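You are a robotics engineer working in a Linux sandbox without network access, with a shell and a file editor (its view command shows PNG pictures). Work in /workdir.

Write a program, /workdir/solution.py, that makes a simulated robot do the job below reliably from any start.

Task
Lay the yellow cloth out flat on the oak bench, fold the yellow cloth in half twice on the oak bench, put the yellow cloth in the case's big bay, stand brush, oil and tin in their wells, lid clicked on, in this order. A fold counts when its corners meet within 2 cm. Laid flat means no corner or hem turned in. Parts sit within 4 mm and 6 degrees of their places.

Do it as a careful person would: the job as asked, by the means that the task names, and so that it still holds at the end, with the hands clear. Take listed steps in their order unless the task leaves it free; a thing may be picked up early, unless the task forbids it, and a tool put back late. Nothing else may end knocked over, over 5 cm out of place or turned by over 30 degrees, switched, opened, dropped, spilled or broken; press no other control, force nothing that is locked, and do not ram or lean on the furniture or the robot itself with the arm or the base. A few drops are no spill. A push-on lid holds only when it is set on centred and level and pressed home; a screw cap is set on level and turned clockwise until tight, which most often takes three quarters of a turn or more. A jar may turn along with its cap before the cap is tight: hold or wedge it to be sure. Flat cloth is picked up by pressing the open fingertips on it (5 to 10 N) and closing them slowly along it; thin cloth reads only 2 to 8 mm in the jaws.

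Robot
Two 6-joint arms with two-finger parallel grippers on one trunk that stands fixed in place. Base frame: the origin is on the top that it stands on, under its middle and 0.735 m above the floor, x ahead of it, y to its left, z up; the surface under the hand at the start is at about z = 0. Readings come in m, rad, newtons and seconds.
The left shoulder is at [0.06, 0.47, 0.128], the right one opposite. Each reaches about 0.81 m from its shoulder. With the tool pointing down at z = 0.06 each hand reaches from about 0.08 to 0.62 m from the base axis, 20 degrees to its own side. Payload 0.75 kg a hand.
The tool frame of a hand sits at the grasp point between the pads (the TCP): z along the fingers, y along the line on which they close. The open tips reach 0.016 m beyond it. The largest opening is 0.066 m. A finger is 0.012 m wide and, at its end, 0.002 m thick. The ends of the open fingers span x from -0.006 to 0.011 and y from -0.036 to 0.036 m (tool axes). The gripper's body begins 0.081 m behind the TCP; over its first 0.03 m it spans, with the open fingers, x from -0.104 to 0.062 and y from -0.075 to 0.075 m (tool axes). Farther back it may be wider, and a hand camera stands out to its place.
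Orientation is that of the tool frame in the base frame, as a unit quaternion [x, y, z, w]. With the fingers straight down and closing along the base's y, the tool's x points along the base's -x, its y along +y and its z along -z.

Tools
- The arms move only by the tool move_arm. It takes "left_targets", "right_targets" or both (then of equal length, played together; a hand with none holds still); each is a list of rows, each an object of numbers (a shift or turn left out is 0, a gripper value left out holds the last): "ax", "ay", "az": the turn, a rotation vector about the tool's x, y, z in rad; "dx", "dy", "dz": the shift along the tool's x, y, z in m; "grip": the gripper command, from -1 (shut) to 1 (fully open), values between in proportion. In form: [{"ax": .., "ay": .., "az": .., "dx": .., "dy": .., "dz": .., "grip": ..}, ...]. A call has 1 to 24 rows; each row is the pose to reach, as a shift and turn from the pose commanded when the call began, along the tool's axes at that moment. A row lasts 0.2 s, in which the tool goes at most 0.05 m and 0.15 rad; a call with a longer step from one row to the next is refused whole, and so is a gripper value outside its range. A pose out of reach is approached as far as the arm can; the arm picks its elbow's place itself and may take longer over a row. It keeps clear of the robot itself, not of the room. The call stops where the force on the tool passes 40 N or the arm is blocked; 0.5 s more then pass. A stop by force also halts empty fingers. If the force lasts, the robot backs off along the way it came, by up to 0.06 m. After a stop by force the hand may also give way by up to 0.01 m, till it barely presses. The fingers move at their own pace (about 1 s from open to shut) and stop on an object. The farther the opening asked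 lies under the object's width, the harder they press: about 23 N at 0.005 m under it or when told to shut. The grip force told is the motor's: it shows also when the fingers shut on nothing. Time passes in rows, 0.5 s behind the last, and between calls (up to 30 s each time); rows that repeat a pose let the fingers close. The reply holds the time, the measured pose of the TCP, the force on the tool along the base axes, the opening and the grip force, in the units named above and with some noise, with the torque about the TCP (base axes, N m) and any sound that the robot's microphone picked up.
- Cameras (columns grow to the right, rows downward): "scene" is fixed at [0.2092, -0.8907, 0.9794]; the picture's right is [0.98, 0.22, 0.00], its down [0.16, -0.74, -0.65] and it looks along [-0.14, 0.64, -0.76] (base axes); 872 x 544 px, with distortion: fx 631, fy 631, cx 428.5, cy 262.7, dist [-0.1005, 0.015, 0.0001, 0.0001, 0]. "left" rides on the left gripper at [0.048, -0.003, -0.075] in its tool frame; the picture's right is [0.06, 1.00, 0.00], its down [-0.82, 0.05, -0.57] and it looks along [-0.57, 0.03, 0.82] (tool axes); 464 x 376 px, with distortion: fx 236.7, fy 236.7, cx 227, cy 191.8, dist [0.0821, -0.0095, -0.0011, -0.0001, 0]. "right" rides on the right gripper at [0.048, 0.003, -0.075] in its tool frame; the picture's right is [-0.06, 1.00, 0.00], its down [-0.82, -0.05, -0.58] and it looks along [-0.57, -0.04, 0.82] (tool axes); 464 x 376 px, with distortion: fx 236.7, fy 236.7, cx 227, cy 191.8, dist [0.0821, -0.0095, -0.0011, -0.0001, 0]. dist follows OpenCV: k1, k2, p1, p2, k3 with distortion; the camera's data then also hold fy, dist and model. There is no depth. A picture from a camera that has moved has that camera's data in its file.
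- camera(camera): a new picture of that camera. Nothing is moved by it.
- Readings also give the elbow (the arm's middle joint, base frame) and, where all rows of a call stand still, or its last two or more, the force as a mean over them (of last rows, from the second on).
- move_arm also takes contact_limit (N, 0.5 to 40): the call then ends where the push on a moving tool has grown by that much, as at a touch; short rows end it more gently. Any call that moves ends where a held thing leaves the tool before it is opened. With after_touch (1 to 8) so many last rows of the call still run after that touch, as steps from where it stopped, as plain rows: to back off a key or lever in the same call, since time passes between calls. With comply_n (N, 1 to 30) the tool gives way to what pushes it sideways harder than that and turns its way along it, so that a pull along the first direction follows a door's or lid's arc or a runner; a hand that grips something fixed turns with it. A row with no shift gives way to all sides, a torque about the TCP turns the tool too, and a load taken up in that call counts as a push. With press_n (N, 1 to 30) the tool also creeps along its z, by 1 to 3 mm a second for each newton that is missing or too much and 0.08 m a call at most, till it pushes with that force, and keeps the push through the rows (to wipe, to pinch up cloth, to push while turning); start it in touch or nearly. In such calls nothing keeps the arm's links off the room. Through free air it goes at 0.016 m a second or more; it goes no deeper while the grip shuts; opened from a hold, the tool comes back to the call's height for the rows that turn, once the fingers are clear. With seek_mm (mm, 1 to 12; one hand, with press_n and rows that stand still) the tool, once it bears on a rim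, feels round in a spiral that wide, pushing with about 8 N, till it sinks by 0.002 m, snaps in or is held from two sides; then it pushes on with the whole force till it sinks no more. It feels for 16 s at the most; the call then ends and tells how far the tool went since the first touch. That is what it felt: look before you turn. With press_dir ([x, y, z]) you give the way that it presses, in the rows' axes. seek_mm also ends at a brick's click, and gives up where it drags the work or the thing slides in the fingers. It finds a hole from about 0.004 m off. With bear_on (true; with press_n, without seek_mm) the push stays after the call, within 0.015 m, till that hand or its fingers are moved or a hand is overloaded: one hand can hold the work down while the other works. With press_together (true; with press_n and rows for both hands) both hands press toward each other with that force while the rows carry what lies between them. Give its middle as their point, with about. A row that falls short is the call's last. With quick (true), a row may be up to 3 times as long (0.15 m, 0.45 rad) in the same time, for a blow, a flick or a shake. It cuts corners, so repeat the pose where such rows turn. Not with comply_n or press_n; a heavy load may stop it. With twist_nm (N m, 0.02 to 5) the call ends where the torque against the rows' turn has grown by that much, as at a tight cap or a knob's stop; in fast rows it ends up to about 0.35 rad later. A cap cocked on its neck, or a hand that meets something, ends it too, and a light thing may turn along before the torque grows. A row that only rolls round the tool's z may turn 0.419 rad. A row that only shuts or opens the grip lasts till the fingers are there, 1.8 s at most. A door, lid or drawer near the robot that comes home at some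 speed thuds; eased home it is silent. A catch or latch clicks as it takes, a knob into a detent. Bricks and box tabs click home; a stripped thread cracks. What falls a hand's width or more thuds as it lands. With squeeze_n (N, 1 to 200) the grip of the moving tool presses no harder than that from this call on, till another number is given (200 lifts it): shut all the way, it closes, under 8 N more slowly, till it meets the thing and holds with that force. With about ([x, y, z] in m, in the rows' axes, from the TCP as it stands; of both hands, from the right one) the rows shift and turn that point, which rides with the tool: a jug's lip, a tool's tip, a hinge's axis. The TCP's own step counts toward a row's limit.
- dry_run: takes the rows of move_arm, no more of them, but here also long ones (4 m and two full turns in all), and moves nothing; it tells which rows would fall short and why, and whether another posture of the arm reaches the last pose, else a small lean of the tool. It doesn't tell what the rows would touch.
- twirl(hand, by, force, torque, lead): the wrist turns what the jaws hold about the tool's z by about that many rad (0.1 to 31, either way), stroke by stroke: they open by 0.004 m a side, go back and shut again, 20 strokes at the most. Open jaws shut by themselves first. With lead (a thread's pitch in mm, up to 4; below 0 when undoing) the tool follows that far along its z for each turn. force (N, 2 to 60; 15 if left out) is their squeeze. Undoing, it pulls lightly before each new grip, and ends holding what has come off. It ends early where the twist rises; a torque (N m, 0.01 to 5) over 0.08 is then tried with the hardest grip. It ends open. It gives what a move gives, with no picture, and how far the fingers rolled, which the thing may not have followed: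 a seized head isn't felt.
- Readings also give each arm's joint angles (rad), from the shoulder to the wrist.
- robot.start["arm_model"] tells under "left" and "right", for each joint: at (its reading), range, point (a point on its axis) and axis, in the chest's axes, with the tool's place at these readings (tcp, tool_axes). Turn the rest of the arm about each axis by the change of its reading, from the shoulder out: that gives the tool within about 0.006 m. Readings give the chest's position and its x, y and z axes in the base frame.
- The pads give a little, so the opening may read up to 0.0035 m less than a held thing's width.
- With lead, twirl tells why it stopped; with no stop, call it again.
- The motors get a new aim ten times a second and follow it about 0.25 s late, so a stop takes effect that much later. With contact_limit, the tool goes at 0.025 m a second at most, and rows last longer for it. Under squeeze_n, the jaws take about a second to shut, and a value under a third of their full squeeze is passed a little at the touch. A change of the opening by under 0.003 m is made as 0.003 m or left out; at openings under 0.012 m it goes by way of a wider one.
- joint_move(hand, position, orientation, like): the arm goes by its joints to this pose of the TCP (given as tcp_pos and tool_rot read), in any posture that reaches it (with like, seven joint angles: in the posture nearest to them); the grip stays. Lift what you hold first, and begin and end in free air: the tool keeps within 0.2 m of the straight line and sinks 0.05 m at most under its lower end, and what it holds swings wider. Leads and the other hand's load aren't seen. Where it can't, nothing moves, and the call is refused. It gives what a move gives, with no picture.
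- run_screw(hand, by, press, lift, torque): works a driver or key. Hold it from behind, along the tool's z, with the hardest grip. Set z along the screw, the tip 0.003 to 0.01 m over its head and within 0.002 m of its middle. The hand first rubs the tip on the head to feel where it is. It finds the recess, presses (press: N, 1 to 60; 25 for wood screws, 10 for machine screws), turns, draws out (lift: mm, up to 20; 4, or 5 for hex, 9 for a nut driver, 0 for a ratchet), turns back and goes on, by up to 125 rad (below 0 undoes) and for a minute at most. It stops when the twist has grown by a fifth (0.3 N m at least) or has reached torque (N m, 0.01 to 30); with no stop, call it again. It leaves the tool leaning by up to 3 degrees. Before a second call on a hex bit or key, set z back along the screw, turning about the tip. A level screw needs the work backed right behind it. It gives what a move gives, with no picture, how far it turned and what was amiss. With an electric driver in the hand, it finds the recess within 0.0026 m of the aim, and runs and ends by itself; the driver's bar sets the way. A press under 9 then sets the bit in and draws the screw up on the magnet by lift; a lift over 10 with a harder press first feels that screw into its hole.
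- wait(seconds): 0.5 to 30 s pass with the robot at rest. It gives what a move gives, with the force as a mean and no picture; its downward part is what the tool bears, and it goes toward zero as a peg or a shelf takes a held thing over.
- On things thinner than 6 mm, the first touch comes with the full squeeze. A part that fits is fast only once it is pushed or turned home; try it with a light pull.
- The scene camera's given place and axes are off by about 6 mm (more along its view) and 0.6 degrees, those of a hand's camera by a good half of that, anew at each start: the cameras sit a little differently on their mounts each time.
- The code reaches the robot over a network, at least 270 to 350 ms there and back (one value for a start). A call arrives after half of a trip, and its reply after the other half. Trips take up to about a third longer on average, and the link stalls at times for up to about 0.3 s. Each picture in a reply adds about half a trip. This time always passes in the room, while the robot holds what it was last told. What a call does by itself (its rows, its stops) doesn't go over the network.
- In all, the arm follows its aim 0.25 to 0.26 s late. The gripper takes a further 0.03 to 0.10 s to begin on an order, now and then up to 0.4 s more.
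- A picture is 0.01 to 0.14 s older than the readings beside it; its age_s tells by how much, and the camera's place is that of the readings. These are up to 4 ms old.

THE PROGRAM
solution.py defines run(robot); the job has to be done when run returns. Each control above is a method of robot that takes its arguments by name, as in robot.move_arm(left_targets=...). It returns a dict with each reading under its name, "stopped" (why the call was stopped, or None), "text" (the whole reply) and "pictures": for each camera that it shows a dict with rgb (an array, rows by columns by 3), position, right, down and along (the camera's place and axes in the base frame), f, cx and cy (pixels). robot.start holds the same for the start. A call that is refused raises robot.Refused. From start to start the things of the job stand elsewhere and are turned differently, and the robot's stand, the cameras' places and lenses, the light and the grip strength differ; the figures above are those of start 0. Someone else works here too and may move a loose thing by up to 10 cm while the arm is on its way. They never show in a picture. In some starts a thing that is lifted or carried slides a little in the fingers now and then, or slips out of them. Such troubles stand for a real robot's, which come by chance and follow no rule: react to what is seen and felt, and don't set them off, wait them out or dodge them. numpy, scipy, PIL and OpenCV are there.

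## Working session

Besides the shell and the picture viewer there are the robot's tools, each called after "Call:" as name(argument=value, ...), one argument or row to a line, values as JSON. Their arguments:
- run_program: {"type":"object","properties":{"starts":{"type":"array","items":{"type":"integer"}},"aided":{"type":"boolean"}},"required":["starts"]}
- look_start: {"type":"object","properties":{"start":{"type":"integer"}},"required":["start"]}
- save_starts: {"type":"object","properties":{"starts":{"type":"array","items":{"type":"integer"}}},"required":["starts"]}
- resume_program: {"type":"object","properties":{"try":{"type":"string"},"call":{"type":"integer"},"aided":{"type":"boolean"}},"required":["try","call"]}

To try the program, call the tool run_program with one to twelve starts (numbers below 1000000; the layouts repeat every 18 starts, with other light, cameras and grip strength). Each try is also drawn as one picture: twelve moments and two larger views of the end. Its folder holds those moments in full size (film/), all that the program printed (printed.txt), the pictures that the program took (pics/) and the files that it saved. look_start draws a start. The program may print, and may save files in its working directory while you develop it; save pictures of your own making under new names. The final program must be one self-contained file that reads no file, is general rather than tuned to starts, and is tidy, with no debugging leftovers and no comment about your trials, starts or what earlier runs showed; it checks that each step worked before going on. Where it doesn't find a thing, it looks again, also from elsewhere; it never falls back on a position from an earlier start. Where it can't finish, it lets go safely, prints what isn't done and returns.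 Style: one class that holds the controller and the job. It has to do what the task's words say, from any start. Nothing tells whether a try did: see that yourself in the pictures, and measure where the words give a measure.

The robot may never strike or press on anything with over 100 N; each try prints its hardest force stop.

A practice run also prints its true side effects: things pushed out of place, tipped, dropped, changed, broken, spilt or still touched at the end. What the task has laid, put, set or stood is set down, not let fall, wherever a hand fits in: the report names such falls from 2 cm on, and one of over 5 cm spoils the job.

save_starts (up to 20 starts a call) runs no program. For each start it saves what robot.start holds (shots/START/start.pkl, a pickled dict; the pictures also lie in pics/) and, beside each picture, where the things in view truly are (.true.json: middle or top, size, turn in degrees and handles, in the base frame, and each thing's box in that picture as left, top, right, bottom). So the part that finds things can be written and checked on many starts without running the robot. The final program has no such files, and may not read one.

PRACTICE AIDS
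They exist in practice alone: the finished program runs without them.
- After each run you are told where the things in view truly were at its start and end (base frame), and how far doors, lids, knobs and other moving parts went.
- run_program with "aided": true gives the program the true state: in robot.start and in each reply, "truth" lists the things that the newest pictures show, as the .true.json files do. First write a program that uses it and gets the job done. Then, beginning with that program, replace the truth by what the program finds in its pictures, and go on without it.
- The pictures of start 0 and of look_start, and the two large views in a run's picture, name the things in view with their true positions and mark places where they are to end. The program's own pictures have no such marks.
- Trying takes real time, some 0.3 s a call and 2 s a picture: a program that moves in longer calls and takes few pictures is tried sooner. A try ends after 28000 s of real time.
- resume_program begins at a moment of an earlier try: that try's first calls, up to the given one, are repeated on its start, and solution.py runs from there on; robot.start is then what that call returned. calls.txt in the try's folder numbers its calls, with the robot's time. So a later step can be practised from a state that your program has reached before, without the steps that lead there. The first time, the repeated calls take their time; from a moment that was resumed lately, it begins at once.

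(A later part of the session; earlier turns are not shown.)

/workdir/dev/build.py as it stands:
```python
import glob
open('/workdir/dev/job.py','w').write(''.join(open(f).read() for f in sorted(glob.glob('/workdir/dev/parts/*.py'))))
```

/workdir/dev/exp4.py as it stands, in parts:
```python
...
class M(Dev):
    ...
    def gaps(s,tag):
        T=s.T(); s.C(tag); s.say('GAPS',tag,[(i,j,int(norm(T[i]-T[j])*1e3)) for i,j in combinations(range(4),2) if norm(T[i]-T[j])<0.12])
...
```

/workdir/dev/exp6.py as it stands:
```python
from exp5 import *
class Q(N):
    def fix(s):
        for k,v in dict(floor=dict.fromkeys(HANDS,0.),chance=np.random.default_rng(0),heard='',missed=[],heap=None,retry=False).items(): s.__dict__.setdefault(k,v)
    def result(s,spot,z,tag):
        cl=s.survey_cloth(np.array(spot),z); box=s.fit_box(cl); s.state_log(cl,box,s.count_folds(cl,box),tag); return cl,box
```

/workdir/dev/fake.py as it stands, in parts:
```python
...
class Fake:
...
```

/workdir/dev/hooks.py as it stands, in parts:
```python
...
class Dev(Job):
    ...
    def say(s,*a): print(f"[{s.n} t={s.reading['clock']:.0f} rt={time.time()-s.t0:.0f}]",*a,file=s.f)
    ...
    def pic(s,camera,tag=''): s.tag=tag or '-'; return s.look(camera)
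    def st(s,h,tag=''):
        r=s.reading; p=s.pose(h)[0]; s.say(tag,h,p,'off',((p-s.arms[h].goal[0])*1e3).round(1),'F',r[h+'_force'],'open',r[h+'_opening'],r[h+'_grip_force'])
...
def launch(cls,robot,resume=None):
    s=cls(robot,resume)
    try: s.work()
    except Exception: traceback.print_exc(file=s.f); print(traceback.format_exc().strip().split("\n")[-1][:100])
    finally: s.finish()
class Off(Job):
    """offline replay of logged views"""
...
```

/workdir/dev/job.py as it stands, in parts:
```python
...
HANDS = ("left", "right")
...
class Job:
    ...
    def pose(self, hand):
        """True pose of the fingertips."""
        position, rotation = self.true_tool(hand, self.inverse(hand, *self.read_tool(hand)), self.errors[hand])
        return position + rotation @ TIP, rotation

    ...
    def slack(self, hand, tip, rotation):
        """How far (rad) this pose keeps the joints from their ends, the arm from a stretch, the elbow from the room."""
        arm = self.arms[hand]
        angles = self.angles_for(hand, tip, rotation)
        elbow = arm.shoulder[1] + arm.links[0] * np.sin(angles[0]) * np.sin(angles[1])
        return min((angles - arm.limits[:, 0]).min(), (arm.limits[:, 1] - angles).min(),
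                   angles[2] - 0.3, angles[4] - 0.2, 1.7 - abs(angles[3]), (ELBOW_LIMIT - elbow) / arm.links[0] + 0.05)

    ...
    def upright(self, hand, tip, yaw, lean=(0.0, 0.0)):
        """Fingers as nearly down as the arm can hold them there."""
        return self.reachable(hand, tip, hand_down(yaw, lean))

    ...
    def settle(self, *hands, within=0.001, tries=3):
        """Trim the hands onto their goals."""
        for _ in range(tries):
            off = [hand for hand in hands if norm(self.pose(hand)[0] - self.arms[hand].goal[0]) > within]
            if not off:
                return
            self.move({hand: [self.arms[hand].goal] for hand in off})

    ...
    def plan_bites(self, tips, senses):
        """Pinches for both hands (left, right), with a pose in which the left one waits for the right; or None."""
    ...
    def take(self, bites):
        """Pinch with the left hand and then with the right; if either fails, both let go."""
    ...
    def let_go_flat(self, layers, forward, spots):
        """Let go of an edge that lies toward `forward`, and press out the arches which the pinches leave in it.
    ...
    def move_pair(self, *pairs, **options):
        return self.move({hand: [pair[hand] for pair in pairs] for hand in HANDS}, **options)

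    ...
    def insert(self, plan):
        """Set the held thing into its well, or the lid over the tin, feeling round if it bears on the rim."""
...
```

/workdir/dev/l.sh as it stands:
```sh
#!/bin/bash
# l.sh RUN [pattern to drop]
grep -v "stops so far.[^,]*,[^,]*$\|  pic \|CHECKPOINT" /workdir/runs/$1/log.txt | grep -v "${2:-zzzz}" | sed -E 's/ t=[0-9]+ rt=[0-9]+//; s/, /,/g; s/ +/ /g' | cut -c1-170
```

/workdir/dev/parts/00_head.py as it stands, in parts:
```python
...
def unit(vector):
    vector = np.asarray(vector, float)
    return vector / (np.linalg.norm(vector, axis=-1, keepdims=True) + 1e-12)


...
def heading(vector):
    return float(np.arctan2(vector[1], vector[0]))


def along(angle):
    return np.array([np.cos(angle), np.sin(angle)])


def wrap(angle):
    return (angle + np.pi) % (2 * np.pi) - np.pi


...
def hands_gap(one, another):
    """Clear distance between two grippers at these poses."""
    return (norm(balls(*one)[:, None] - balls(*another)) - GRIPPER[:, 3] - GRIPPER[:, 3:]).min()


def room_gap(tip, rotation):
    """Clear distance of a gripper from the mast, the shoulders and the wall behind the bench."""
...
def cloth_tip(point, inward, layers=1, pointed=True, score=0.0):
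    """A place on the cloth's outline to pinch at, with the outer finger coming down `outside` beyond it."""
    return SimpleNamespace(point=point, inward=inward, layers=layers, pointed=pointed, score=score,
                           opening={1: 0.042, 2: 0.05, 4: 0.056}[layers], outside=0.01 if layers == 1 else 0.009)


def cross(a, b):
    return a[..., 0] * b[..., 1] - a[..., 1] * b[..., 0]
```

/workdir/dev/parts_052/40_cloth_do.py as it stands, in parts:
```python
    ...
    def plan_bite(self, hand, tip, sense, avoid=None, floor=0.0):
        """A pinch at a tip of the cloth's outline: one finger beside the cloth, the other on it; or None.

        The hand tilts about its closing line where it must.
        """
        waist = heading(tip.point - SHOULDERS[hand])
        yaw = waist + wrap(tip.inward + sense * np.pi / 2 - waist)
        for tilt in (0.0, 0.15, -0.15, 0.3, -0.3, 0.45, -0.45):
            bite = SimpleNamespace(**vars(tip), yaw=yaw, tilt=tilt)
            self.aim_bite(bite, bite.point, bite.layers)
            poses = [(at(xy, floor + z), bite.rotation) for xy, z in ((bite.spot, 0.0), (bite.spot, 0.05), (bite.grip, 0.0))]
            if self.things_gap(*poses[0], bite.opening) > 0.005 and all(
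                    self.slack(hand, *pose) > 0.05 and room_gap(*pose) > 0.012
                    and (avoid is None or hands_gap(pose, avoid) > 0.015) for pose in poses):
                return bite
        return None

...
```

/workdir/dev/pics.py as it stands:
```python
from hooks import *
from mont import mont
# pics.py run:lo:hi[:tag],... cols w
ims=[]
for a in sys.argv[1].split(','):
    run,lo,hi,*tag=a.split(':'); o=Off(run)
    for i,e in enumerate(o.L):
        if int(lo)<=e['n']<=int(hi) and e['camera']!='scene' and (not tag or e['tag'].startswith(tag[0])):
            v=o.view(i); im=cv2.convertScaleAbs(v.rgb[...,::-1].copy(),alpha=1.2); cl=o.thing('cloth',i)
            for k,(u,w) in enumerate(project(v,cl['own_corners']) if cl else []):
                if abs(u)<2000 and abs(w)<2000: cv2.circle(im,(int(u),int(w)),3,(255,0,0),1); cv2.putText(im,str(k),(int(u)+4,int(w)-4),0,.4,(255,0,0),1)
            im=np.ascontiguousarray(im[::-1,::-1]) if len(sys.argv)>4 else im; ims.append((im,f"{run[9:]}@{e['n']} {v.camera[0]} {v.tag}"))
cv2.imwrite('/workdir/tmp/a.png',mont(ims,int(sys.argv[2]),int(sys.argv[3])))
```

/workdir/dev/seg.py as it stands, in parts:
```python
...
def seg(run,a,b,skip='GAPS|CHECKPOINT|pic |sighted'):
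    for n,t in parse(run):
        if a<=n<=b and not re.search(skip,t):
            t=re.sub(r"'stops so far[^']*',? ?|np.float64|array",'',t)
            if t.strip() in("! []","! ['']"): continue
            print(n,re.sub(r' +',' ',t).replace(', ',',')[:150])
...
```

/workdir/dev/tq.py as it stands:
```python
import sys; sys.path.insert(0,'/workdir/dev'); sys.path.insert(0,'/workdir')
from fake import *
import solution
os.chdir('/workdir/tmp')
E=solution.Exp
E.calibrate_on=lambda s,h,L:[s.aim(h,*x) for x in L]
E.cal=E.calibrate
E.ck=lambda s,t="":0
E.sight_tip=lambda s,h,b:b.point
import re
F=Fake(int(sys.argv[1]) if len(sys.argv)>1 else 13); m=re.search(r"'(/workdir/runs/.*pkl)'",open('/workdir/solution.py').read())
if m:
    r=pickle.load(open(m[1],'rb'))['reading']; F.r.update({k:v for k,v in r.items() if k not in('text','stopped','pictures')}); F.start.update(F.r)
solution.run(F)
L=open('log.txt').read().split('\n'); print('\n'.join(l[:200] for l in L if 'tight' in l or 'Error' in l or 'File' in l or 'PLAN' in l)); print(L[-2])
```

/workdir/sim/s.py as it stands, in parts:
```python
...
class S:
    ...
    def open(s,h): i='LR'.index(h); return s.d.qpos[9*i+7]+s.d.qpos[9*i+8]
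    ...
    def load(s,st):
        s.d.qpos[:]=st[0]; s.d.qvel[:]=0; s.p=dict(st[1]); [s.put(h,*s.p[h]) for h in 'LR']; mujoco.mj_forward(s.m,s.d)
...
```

```bash
cd /workdir/dev; cat > /tmp/r2.py <<'E'
import sys; sys.path.insert(0,'/workdir/dev')
from hooks import *
o=Off('040_start13')
o.feet={}; o.heap=None
def solve(tips,yaws,w):
    best=None
    ax=unit(tips['left']-tips['right'])[:2]
    for a,b in product(np.arange(-.1,.9,.05),repeat=2):
        c=w[0]*a*a+w[1]*b*b
        if best and c>=best[0]: continue
        P={'left':(tips['left'],o.upright('left',tips['left'],yaws[0],-a*ax)),'right':(tips['right'],o.upright('right',tips['right'],yaws[1],b*ax))}
        if hands_gap(*P.values())>.015 and min(room_gap(*p) for p in P.values())>.012 and min(o.slack(h,*P[h]) for h in HANDS)>.03: best=(c,round(a,2),round(b,2),[np.round(P[h][1][:2,2],2).tolist() for h in HANDS])
    return best and best[1:]
for x0 in (.17,.19):
  for y0r in (np.pi/4,5*np.pi/4):
    print('x0',x0,'right yaw',round(y0r,2))
    for sh,z in ((0,.02),(.25,.07),(.5,.1),(.75,.07),(1,.01)):
        y=.164-.266*sh
        tips={'left':np.array([x0+.156-.02,y,z]),'right':np.array([x0+.023,y,z])}
        print('  ',sh,solve(tips,(-np.pi/4+sh*np.pi/2,y0r-sh*np.pi/2),(1,3)),solve(tips,(-np.pi/4+sh*np.pi/2,y0r-sh*np.pi/2),(3,1)))
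E
python3 /tmp/r2.py | sed 's/np.float64//g'
```

```text
x0 0.17 right yaw 0.79
   0 ((0.1), (0.1), [[-0.1, 0.0], [0.16, 0.29]]) ((0.05), (0.15), [[-0.05, 0.0], [0.21, 0.28]])
   0.25 ((0.3), (0.25), [[-0.3, 0.0], [0.26, 0.05]]) ((0.0), (0.4), [[0.0, 0.0], [0.39, 0.0]])
   0.5 ((0.5), (0.2), [[-0.48, 0.0], [0.2, 0.0]]) ((0.15), (0.4), [[-0.15, 0.0], [0.39, 0.0]])
   0.75 ((0.4), (0.2), [[-0.31, -0.17], [0.2, 0.0]]) ((0.0), (0.4), [[0.0, 0.0], [0.39, 0.0]])
   1 ((0.25), (0.1), [[-0.13, -0.27], [0.1, 0.0]]) ((0.1), (0.25), [[-0.0, -0.23], [0.25, 0.0]])
x0 0.17 right yaw 3.93
   0 ((0.15), (0.0), [[-0.15, 0.0], [0.06, 0.29]]) ((0.05), (0.15), [[-0.05, 0.0], [0.21, 0.28]])
   0.25 ((0.2), (0.05), [[-0.2, 0.0], [0.06, 0.05]]) ((0.05), (0.2), [[-0.05, 0.0], [0.21, 0.05]])
   0.5 ((0.25), (0.1), [[-0.25, 0.0], [0.1, 0.0]]) ((0.25), (0.1), [[-0.25, 0.0], [0.1, 0.0]])
   0.75 ((0.25), (0.05), [[-0.2, -0.09], [0.05, 0.0]]) ((0.15), (0.15), [[-0.13, -0.04], [0.15, 0.0]])
   1 ((0.25), (0.1), [[-0.13, -0.27], [0.1, 0.0]]) ((0.1), (0.25), [[-0.0, -0.23], [0.25, 0.0]])
x0 0.19 right yaw 0.79
   0 ((0.15), (0.05), [[-0.15, 0.0], [0.13, 0.33]]) ((0.05), (0.15), [[-0.05, 0.0], [0.23, 0.33]])
   0.25 ((0.45), (0.15), [[-0.43, 0.0], [0.18, 0.1]]) ((0.1), (0.35), [[-0.1, 0.0], [0.36, 0.05]])
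   0.5 ((0.45), (0.25), [[-0.41, -0.04], [0.25, 0.0]]) ((0.0), (0.45), [[0.0, 0.0], [0.43, 0.0]])
   0.75 ((0.4), (0.2), [[-0.28, -0.21], [0.2, 0.0]]) ((0.0), (0.4), [[0.02, -0.04], [0.39, 0.0]])
   1 ((0.25), (0.1), [[-0.1, -0.31], [0.1, 0.0]]) ((0.1), (0.25), [[0.02, -0.27], [0.25, 0.0]])
x0 0.19 right yaw 3.93
   0 ((0.1), (0.05), [[-0.1, 0.0], [0.13, 0.33]]) ((0.05), (0.1), [[-0.05, 0.0], [0.17, 0.28]])
   0.25 ((0.2), (0.05), [[-0.2, 0.0], [0.08, 0.1]]) ((0.05), (0.2), [[-0.05, 0.0], [0.21, 0.05]])
   0.5 ((0.25), (0.1), [[-0.25, 0.0], [0.1, 0.0]]) ((0.1), (0.25), [[-0.1, 0.0], [0.25, 0.0]])
   0.75 ((0.25), (0.05), [[-0.18, -0.13], [0.05, 0.0]]) ((0.05), (0.25), [[-0.03, -0.04], [0.25, 0.0]])
   1 ((0.25), (0.1), [[-0.1, -0.31], [0.1, 0.0]]) ((0.1), (0.25), [[0.02, -0.27], [0.25, 0.0]])
```

```bash
cd /workdir/dev; cat > exp9.py <<'E'
from exp6 import *
ARC=((0.07,0.035),(0.22,0.075),(0.38,0.11),(0.5,0.122),(0.67,0.115),(0.79,0.092),(0.89,0.058),(0.965,0.028))
class R9(Q):
    def ends(s,box,way):
        """(left,right) corners that are carried, and those that they go to"""
        f=along(way); n=along(way+np.pi/2); n=n*np.sign(n@[1,1] if abs(n[0])>.7 else n[1])
        pick=lambda v:int(np.argmax(box.corners@v))
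        return [pick(-f+n),pick(-f-n)],[pick(f+n),pick(f-n)]
    def plan_carry(s,box,way,layers,senses,skews=((0,),(0,))):
        src,dst=s.ends(box,way); C=box.corners
        f=unit(C[dst].mean(0)-C[src].mean(0)); n=unit(C[src[0]]-C[src[1]]); plans=[]
        for a,b in product(*skews):
            tips=[cloth_tip(box.tips[k],heading(f)+np.sign(cross(f,-n*sg))*(np.pi/4-sk),layers) for k,sg,sk in zip(src,(1,-1),(a,b))]
            p=s.plan_bites(tips,senses)
            if p: plans.append((p.cost+.8*(a+b),p))
        if not plans: return None
        p=min(plans,key=lambda e:e[0])[1]; p.src,p.dst,p.f,p.n=C[src],C[dst],f,n
        s.say('PLAN',mm(p.src),mm(p.dst),[(round(b.yaw,2),b.tilt,round(b.inward,2)) for b in (p.left,p.right)]); return p
    def side_by_side(s,tips,yaws,w,lean=(0.,0.)):
        ax=unit(tips['left']-tips['right'])[:2]; best=(-np.inf,None)
        for a,b in sorted(product(np.arange(0,.65,.05),repeat=2),key=lambda e:w[0]*e[0]**2+w[1]*e[1]**2):
            P={h:(tips[h],s.upright(h,tips[h],yaws[h],lean+k*ax)) for h,k in zip(HANDS,(-a,b))}
            gap=min(hands_gap(*P.values())-.015,*(room_gap(*p)-.012 for p in P.values()))
            best=max(best,(gap,P),key=lambda e:e[0])
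            if gap>0: break
        if gap<=0: s.say('tight pair',best[0])
        return best[1]
    def carry(s,p,inset,w=(1,1),low=None,pics=(3,6),arc=ARC,iron=CORNER_SPOTS,back=0.):
        if not s.take(p): return False
        s.C('taken'); B={'left':p.left,'right':p.right}; layers=p.left.layers
        n=unit(p.dst[0]-p.dst[1]); f=unit(p.f-n*(p.f@n))
        T={h:d-inset[0]*f-sg*inset[1]*n for h,d,sg in zip(HANDS,p.dst,(1,-1))}
        spin={h:-2*wrap(B[h].inward-heading(p.f)) for h in HANDS}
        def P(sh,z):
            k=np.clip((sh-.1)/.7,0,1)
            return s.side_by_side({h:at(B[h].grip+sh*(T[h]-B[h].grip),z+s.floor[h]*sh) for h in HANDS},{h:B[h].yaw+k*spin[h] for h in HANDS},w,-back*k*f)
        for i,(sh,z) in enumerate(arc):
            r=s.move_pair(P(sh,z),step=.015); s.C(f'arc{sh} {r} {mm(s.pose("left")[0])} {mm(s.pose("right")[0])}')
            if i in pics: [s.pic(h,f'arc{sh}') for h in HANDS]
        s.move_pair(P(1,low or .006+2*LAYER*layers),step=.008); s.settle(*HANDS,within=.0015,tries=2)
        s.gaps('down'); s.st('left'); s.st('right'); [s.pic(h,'down') for h in HANDS]
        s.let_go_flat(2*layers,f,iron); s.gaps('folded'); return True
E
cat > /workdir/solution.py <<'E'
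import sys; sys.path.insert(0,'/workdir/dev')
from exp9 import *
class Exp(R9):
    def work(s):
        s.fix(); s.heap=None; cl,box=s.old('040_start13',87); s.C('start')
        p=s.plan_carry(box,np.pi,1,(1,-1),((0,.25),(0,.25)))
        if not p or not s.carry(p,(.022,.018),pics=(3,)): return
        cl,box=s.result((.27,.05),.005,1)
        p=s.plan_carry(box,-np.pi/2,2,(1,-1),((0,),(0,.2,.35)))
        if not p or not s.carry(p,(.022,.018),w=(1,3)): return
        cl,box=s.result((.27,-.03),.008,2)
def run(robot): launch(Exp,robot,'/workdir/runs/040_start13/ck_87.pkl')
E
cat > /tmp/r3.py <<'E'
import sys; sys.path.insert(0,'/workdir/dev'); sys.path.insert(0,'/workdir')
from fake import *
from exp9 import *
os.chdir('/workdir/tmp')
F=Fake(13); ck='/workdir/runs/040_start13/ck_87.pkl'
r=pickle.load(open(ck,'rb'))['reading']; F.r.update({k:v for k,v in r.items() if k not in('text','stopped','pictures')}); F.start.update(F.r)
s=R9(F,ck); s.fix(); s.heap=None; s.sight_tip=lambda h,b:b.point; s.holds_cloth=lambda *h:True
C=np.array([[.19,-.108],[.345,-.104],[.338,.204],[.182,.202]])
box=SimpleNamespace(corners=C,tips=C)
for se in ((1,-1),(1,1)):
  t=time.time(); p=s.plan_carry(box,-np.pi/2,2,se,((0,),(0,.2,.35)))
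  if p: s.carry(p,(.022,.018),w=(1,3))
  print(time.time()-t)
print(''.join(l[:170] for l in open('log.txt') if 'PLAN' in l or 'tight' in l))
print(s.feet)
E
python3 tq.py 13; python3 /tmp/r3.py
```

```text
[87 t=189 rt=1] PLAN [[489, 210], [501, -99]] [[178, 207], [186, -106]] [(np.float64(-0.77), 0.0, np.float64(-2.34)), (np.float64(0.8), 0.15, np.float64(-3.91))]
[129 t=252 rt=4] END
0.012387990951538086
0.011914491653442383

{'brush': array([0.412, 0.261, 0.   ]), 'oil': array([0.24 , 0.317, 0.   ]), 'tin': array([-0.005,  0.255,  0.   ]), 'lid': array([0.277, 0.457, 0.   ])}
```

```bash
cd /workdir/dev; sed -i 's/for tilt in (0.0, 0.15, -0.15, 0.3, -0.3, 0.45, -0.45):/for tilt in (0.0, 0.15, -0.15, 0.3, -0.3, 0.4, -0.4, 0.5, -0.5, 0.6, -0.6):/' parts/40_cloth_do.py; python3 build.py; python3 /tmp/r3.py
```

```text
0.43445277214050293
0.47379446029663086
[87 t=189 rt=0] PLAN [[338, 204], [182, 202]] [[345, -104], [190, -108]] [(np.float64(-0.76), 0.0, np.float64(-2.33)), (np.float64(3.95), -0.6, np.float64(-0.76))]
[119 t=244 rt=0] PLAN [[338, 204], [182, 202]] [[345, -104], [190, -108]] [(np.float64(-0.76), 0.0, np.float64(-2.33)), (np.float64(0.81), 0.6, np.float64(-0.76))]

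{'brush': array([0.412, 0.261, 0.   ]), 'oil': array([0.24 , 0.317, 0.   ]), 'tin': array([-0.005,  0.255,  0.   ]), 'lid': array([0.277, 0.457, 0.   ])}
```

Call:
resume_program(
  try="040_start13",
  call=87,
  aided=true,
)

```text
start 13: the program ran to its end; ended at 340 s after 78 calls; force stops 0; side effects: none; picture: runs/069_start13/film.png
truly, at the start (base frame, m): yellow cloth middle [0.238, 0.033, 0.016], its own corners [[0.206, 0.069, 0.001], [0.161, -0.026, 0.001], [0.299, -0.038, 0.001], [0.265, 0.174, 0.002]], 30% lying open; oak bench top [0.225, 0.035, 0.0], turned -90.0 degrees; small wax tin middle [-0.005, 0.255, 0.013], turned 74.0 degrees; small oil bottle middle [0.24, 0.317, 0.04], turned -78.0 degrees; round polish brush middle [0.412, 0.261, 0.032], turned -137.0 degrees; small wax tin lid middle [0.277, 0.457, 0.006], turned 69.0 degrees; small carton of corners middle [0.59, -0.481, 0.025], turned -86.0 degrees; small carton of zip pulls middle [0.59, -0.403, 0.029], turned -90.0 degrees; small carton of sliders middle [0.59, -0.325, 0.033], turned -93.0 degrees; care case middle [0.24, -0.29, 0.016], turned -90.0 degrees; small carton of toggles middle [0.59, 0.331, 0.025], turned -85.0 degrees; small carton of clasps middle [0.59, 0.409, 0.029], turned -93.0 degrees
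truly, at the end (base frame, m): yellow cloth middle [0.259, -0.043, 0.004], its own corners [[0.198, -0.105, 0.001], [0.168, -0.106, 0.001], [0.189, -0.139, 0.001], [0.225, -0.017, 0.012]], 30% lying open; oak bench top [0.225, 0.035, 0.0], turned -90.0 degrees; case's big bay top [0.287, -0.29, 0.005], turned -90.0 degrees; small wax tin middle [-0.005, 0.255, 0.013], turned 74.0 degrees; small oil bottle middle [0.24, 0.317, 0.04], turned -78.0 degrees; round polish brush middle [0.412, 0.261, 0.032], turned -137.0 degrees; small wax tin lid middle [0.277, 0.457, 0.006], turned 69.0 degrees; small carton of strap ends middle [0.59, 0.487, 0.033], turned -91.0 degrees; small carton of clasps middle [0.59, 0.409, 0.029], turned -93.0 degrees; small carton of key rings middle [0.59, 0.565, 0.025], turned -86.0 degrees; small carton of toggles middle [0.59, 0.331, 0.025], turned -85.0 degrees; care case middle [0.24, -0.29, 0.016], turned -90.0 degrees
```

```bash
cd /workdir/dev; ./l.sh 069_start13; python3 pics.py 069_start13:0:30 6 330
```

```text
[87] CLOTH start [[193,-110,1],[503,-99,9],[493,204,5],[182,202,5]] 0.98 0.009
[87] PLAN [[489,210],[501,-99]] [[178,207],[186,-106]] [(np.float64(-0.77),0.0,np.float64(-2.34)),(np.float64(0.8),0.15,np.float64(-3.91))]
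[89] sighted left [ 4. -1.]
[91] closed left [0.4732 0.1868 0.0032] off [-11.2 -11.8 -4.9] F [10.7,-3.9,11.5] open 0.0015 32.8
[92] pinch left [0.4921 0.2065] yaw -0.77 tilt 0.0 True 0.0015
[95] sighted right [5. 5.]
[97] closed right [ 0.4855 -0.0701 0.0067] off [-11.5 11.8 -1.5] F [-2.1,-4.1,7.2] open 0.0018 32.7
[98] pinch right [ 0.5048 -0.0895] yaw 0.8 tilt 0.15 True 0.0018
[98] CLOTH taken [[196,-109,1],[484,-70,21],[474,177,35],[188,202,5]] 0.95 0.035
[99] CLOTH arc0.07 None [452,182,33] [461,-70,32] [[196,-109,1],[467,-70,41],[454,176,49],[187,202,5]] 0.9 0.049
[100] CLOTH arc0.22 None [413,184,77] [424,-71,71] [[196,-109,1],[429,-70,81],[415,178,93],[186,202,5]] 0.77 0.093
[101] CLOTH arc0.38 None [368,185,111] [377,-74,111] [[196,-109,1],[381,-72,121],[369,178,129],[185,202,5]] 0.63 0.129
[102] CLOTH arc0.5 None [333,186,123] [345,-77,124] [[197,-108,1],[347,-75,134],[334,178,141],[185,202,5]] 0.54 0.141
[105] CLOTH arc0.67 None [290,189,118] [299,-80,120] [[197,-109,1],[299,-78,130],[290,182,136],[185,202,5]] 0.5 0.136
[106] CLOTH arc0.79 None [255,188,95] [265,-82,97] [[197,-109,1],[264,-81,107],[254,180,113],[185,202,5]] 0.45 0.113
[107] CLOTH arc0.89 None [230,187,61] [238,-85,63] [[197,-108,1],[236,-82,73],[229,180,80],[185,202,5]] 0.45 0.08
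[108] CLOTH arc0.965 None [210,188,31] [216,-85,37] [[197,-108,1],[214,-83,46],[209,181,49],[185,202,5]] 0.45 0.049
[111] CLOTH down [[197,-108,1],[206,-84,24],[199,181,31],[185,202,5]] 0.46 0.031
[111] GAPS down [(0,1,34),(2,3,36)]
[111] left [0.2003 0.1884 0.012 ] off [-0. -1.4 -0.1] F [-1.5,-0.9,0.1] open 0.0015 33.3
[111] right [ 0.2076 -0.0859 0.0146] off [-0.1 1.2 -0.2] F [-0.6,2.0,1.7] open 0.0017 32.9
[114] CLOTH released [[197,-109,1],[169,-101,7],[168,186,16],[185,202,3]] 0.51 0.016
[116] CLOTH ironed [[197,-109,1],[166,-106,5],[163,189,9],[184,202,3]] 0.52 0.012
[117] CLOTH ironed [[196,-110,1],[165,-107,5],[162,189,1],[184,201,2]] 0.52 0.012
[118] CLOTH folded [[196,-110,1],[165,-107,5],[162,189,1],[184,201,2]] 0.52 0.012
[118] GAPS folded [(0,1,31),(2,3,25)]
[128] CLOTH survey [[196,-110,1],[165,-107,5],[162,189,1],[184,201,2]] 0.52 0.012
[128] GAPS survey [(0,1,31),(2,3,25)]
[128] STATE seen 1 made 1 area 0.0508 open 0.52 ([318,169,317,154],11,[12,7,4,2],[1.8,1.7,2.0,2.0])
[128] PLAN [[319,213],[166,207]] [[332,-103],[163,-111]] [(np.float64(-0.77),0.0,np.float64(-2.34)),(np.float64(3.94),-0.5,np.float64(-0.77))]
[130] sighted left [ 4. -1.]
[132] closed left [0.2955 0.1841 0.0037] off [-15.6 -14.9 -5.6] F [1.2,1.5,7.0] open 0.002 32.8
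[133] pinch left [0.3222 0.2105] yaw -0.77 tilt 0.0 True 0.002
[134] tight way right 0.001 [ 0.1725 -0.0881 0.2713] [0.1526 0.1625 0.0526] [0.0451 0.0048 0.0743 0.2282] [ 1.3981 0.5376 0.7473 -0.2634 2.049 -0.7031] [ 1.5693 1.0772 0.
[136] sighted right [-3. 7.]
[138] closed right [0.1872 0.1742 0.0099] off [ 15.7 -14.4 0.6] F [-0.7,13.8,9.6] open 0.0017 33.6
[139] pinch right [0.16 0.1997] yaw 3.94 tilt -0.5 True 0.0017
[139] CLOTH taken [[196,-104,1],[166,-100,6],[200,171,19],[194,199,5]] 0.49 0.034
[140] CLOTH arc0.07 None [295,165,32] [190,153,34] [[196,-104,1],[166,-100,6],[204,158,40],[205,207,7]] 0.48 0.05
[141] CLOTH arc0.22 None [296,123,75] [187,114,70] [[196,-104,1],[166,-100,6],[204,118,76],[251,188,2]] 0.42 0.092
[142] CLOTH arc0.38 None [300,80,109] [189,72,112] [[195,-103,1],[165,-99,6],[207,73,117],[287,136,16]] 0.35 0.128
[143] CLOTH arc0.5 None [302,48,123] [189,43,125] [[195,-103,1],[165,-99,6],[209,39,130],[284,108,35]] 0.31 0.141
[146] CLOTH arc0.67 None [303,3,116] [186,-2,120] [[195,-103,1],[165,-99,6],[204,-12,125],[235,40,36]] 0.27 0.134
[147] CLOTH arc0.79 None [305,-29,93] [184,-35,97] [[195,-103,1],[165,-99,6],[199,-50,102],[228,4,25]] 0.27 0.11
[148] CLOTH arc0.89 None [306,-53,59] [183,-60,64] [[195,-103,1],[165,-99,6],[198,-74,69],[229,1,9]] 0.26 0.076
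[151] CLOTH arc0.965 None [306,-74,30] [183,-79,34] [[195,-103,1],[165,-99,6],[198,-94,40],[225,-8,12]] 0.25 0.047
[154] CLOTH down [[195,-103,1],[164,-101,5],[197,-103,26],[223,-19,10]] 0.26 0.032
[154] GAPS down [(0,1,31),(0,2,25),(0,3,88),(1,2,39),(1,3,101),(2,3,89)]
[154] left [ 0.3063 -0.0847 0.014 ] off [-6.5 -2.9 -1.4] F [-11.9,-0.6,-2.1] open 0.002 32.8
[154] right [ 0.182 -0.0881 0.0201] off [1.8 0.1 0.9] F [12.5,3.3,-0.2] open 0.0015 33.6
[157] ! ['left hand out of reach,approached as far as the arm can: row 6 (row 6: the arm is stretched; short by 0.005 m and 0.0 rad)']
[157] CLOTH released [[198,-106,1],[168,-106,6],[191,-138,1],[227,-17,13]] 0.29 0.019
[159] CLOTH ironed [[198,-106,1],[168,-106,1],[189,-139,1],[227,-16,12]] 0.3 0.019
[160] CLOTH ironed [[198,-105,1],[168,-106,1],[189,-139,1],[225,-17,12]] 0.3 0.019
[161] CLOTH folded [[198,-105,1],[168,-106,1],[189,-139,1],[225,-17,12]] 0.3 0.019
[161] GAPS folded [(0,1,30),(0,2,35),(0,3,92),(1,2,39),(1,3,106)]
[165] CLOTH survey [[198,-105,1],[168,-106,1],[189,-139,1],[225,-17,12]] 0.3 0.019
[165] GAPS survey [(0,1,30),(0,2,35),(0,3,92),(1,2,39),(1,3,106)]
[165] STATE seen 2 made 2 area 0.0279 open 0.3 ([177,164,168,170],11,[13,17,11,4],[1.9,2.1,2.5,2.0])
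[165] ENDTraceback (most recent call last):
  File "/workdir/dev/pics.py", line 13, in <module>
    cv2.imwrite('/workdir/tmp/a.png',mont(ims,int(sys.argv[2]),int(sys.argv[3])))
                                     ~~~~^^^^^^^^^^^^^^^^^^^^^^^^^^^^^^^^^^^^^^^
  File "/workdir/dev/mont.py", line 10, in mont
    return np.vstack([np.hstack(out[i:i+cols]) for i in range(0,len(out),cols)])
           ~~~~~~~~~^^^^^^^^^^^^^^^^^^^^^^^^^^^^^^^^^^^^^^^^^^^^^^^^^^^^^^^^^^^^
    return _nx.concatenate(arrs, 0, dtype=dtype, casting=casting)
           ~~~~~~~~~~~~~~~^^^^^^^^^^^^^^^^^^^^^^^^^^^^^^^^^^^^^^^
ValueError: need at least one array to concatenate
```

View /workdir/tmp/a.png

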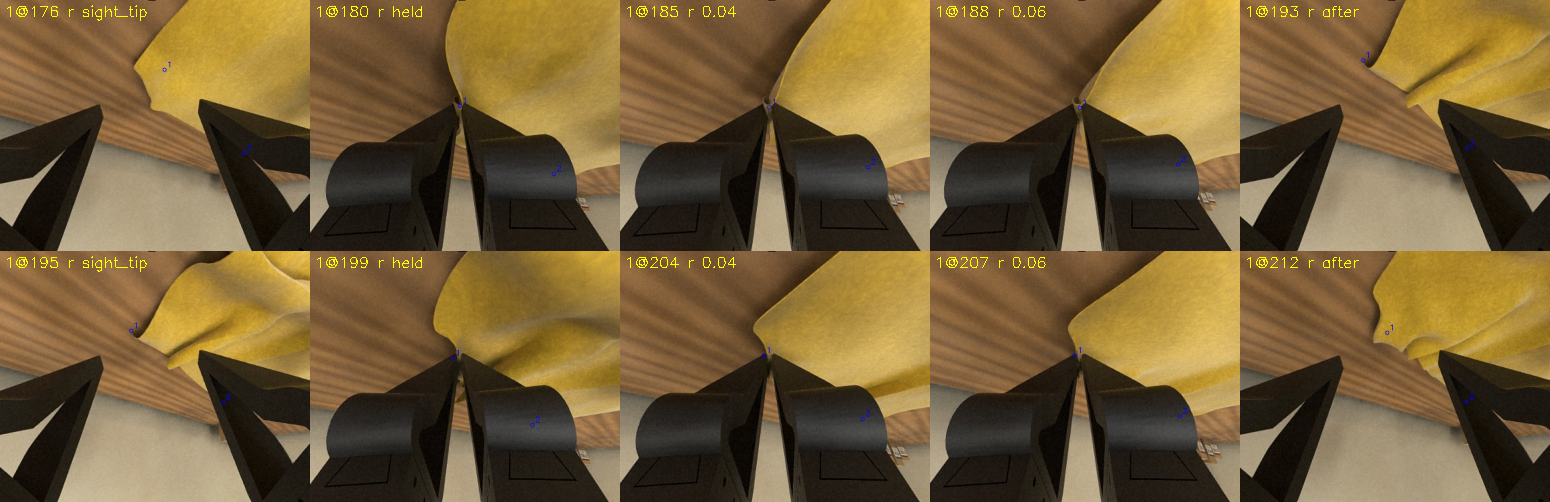

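```bash
cd /workdir/dev; python3 pics.py 069_start13:87:170 6 330
```

```text
(no output)
```

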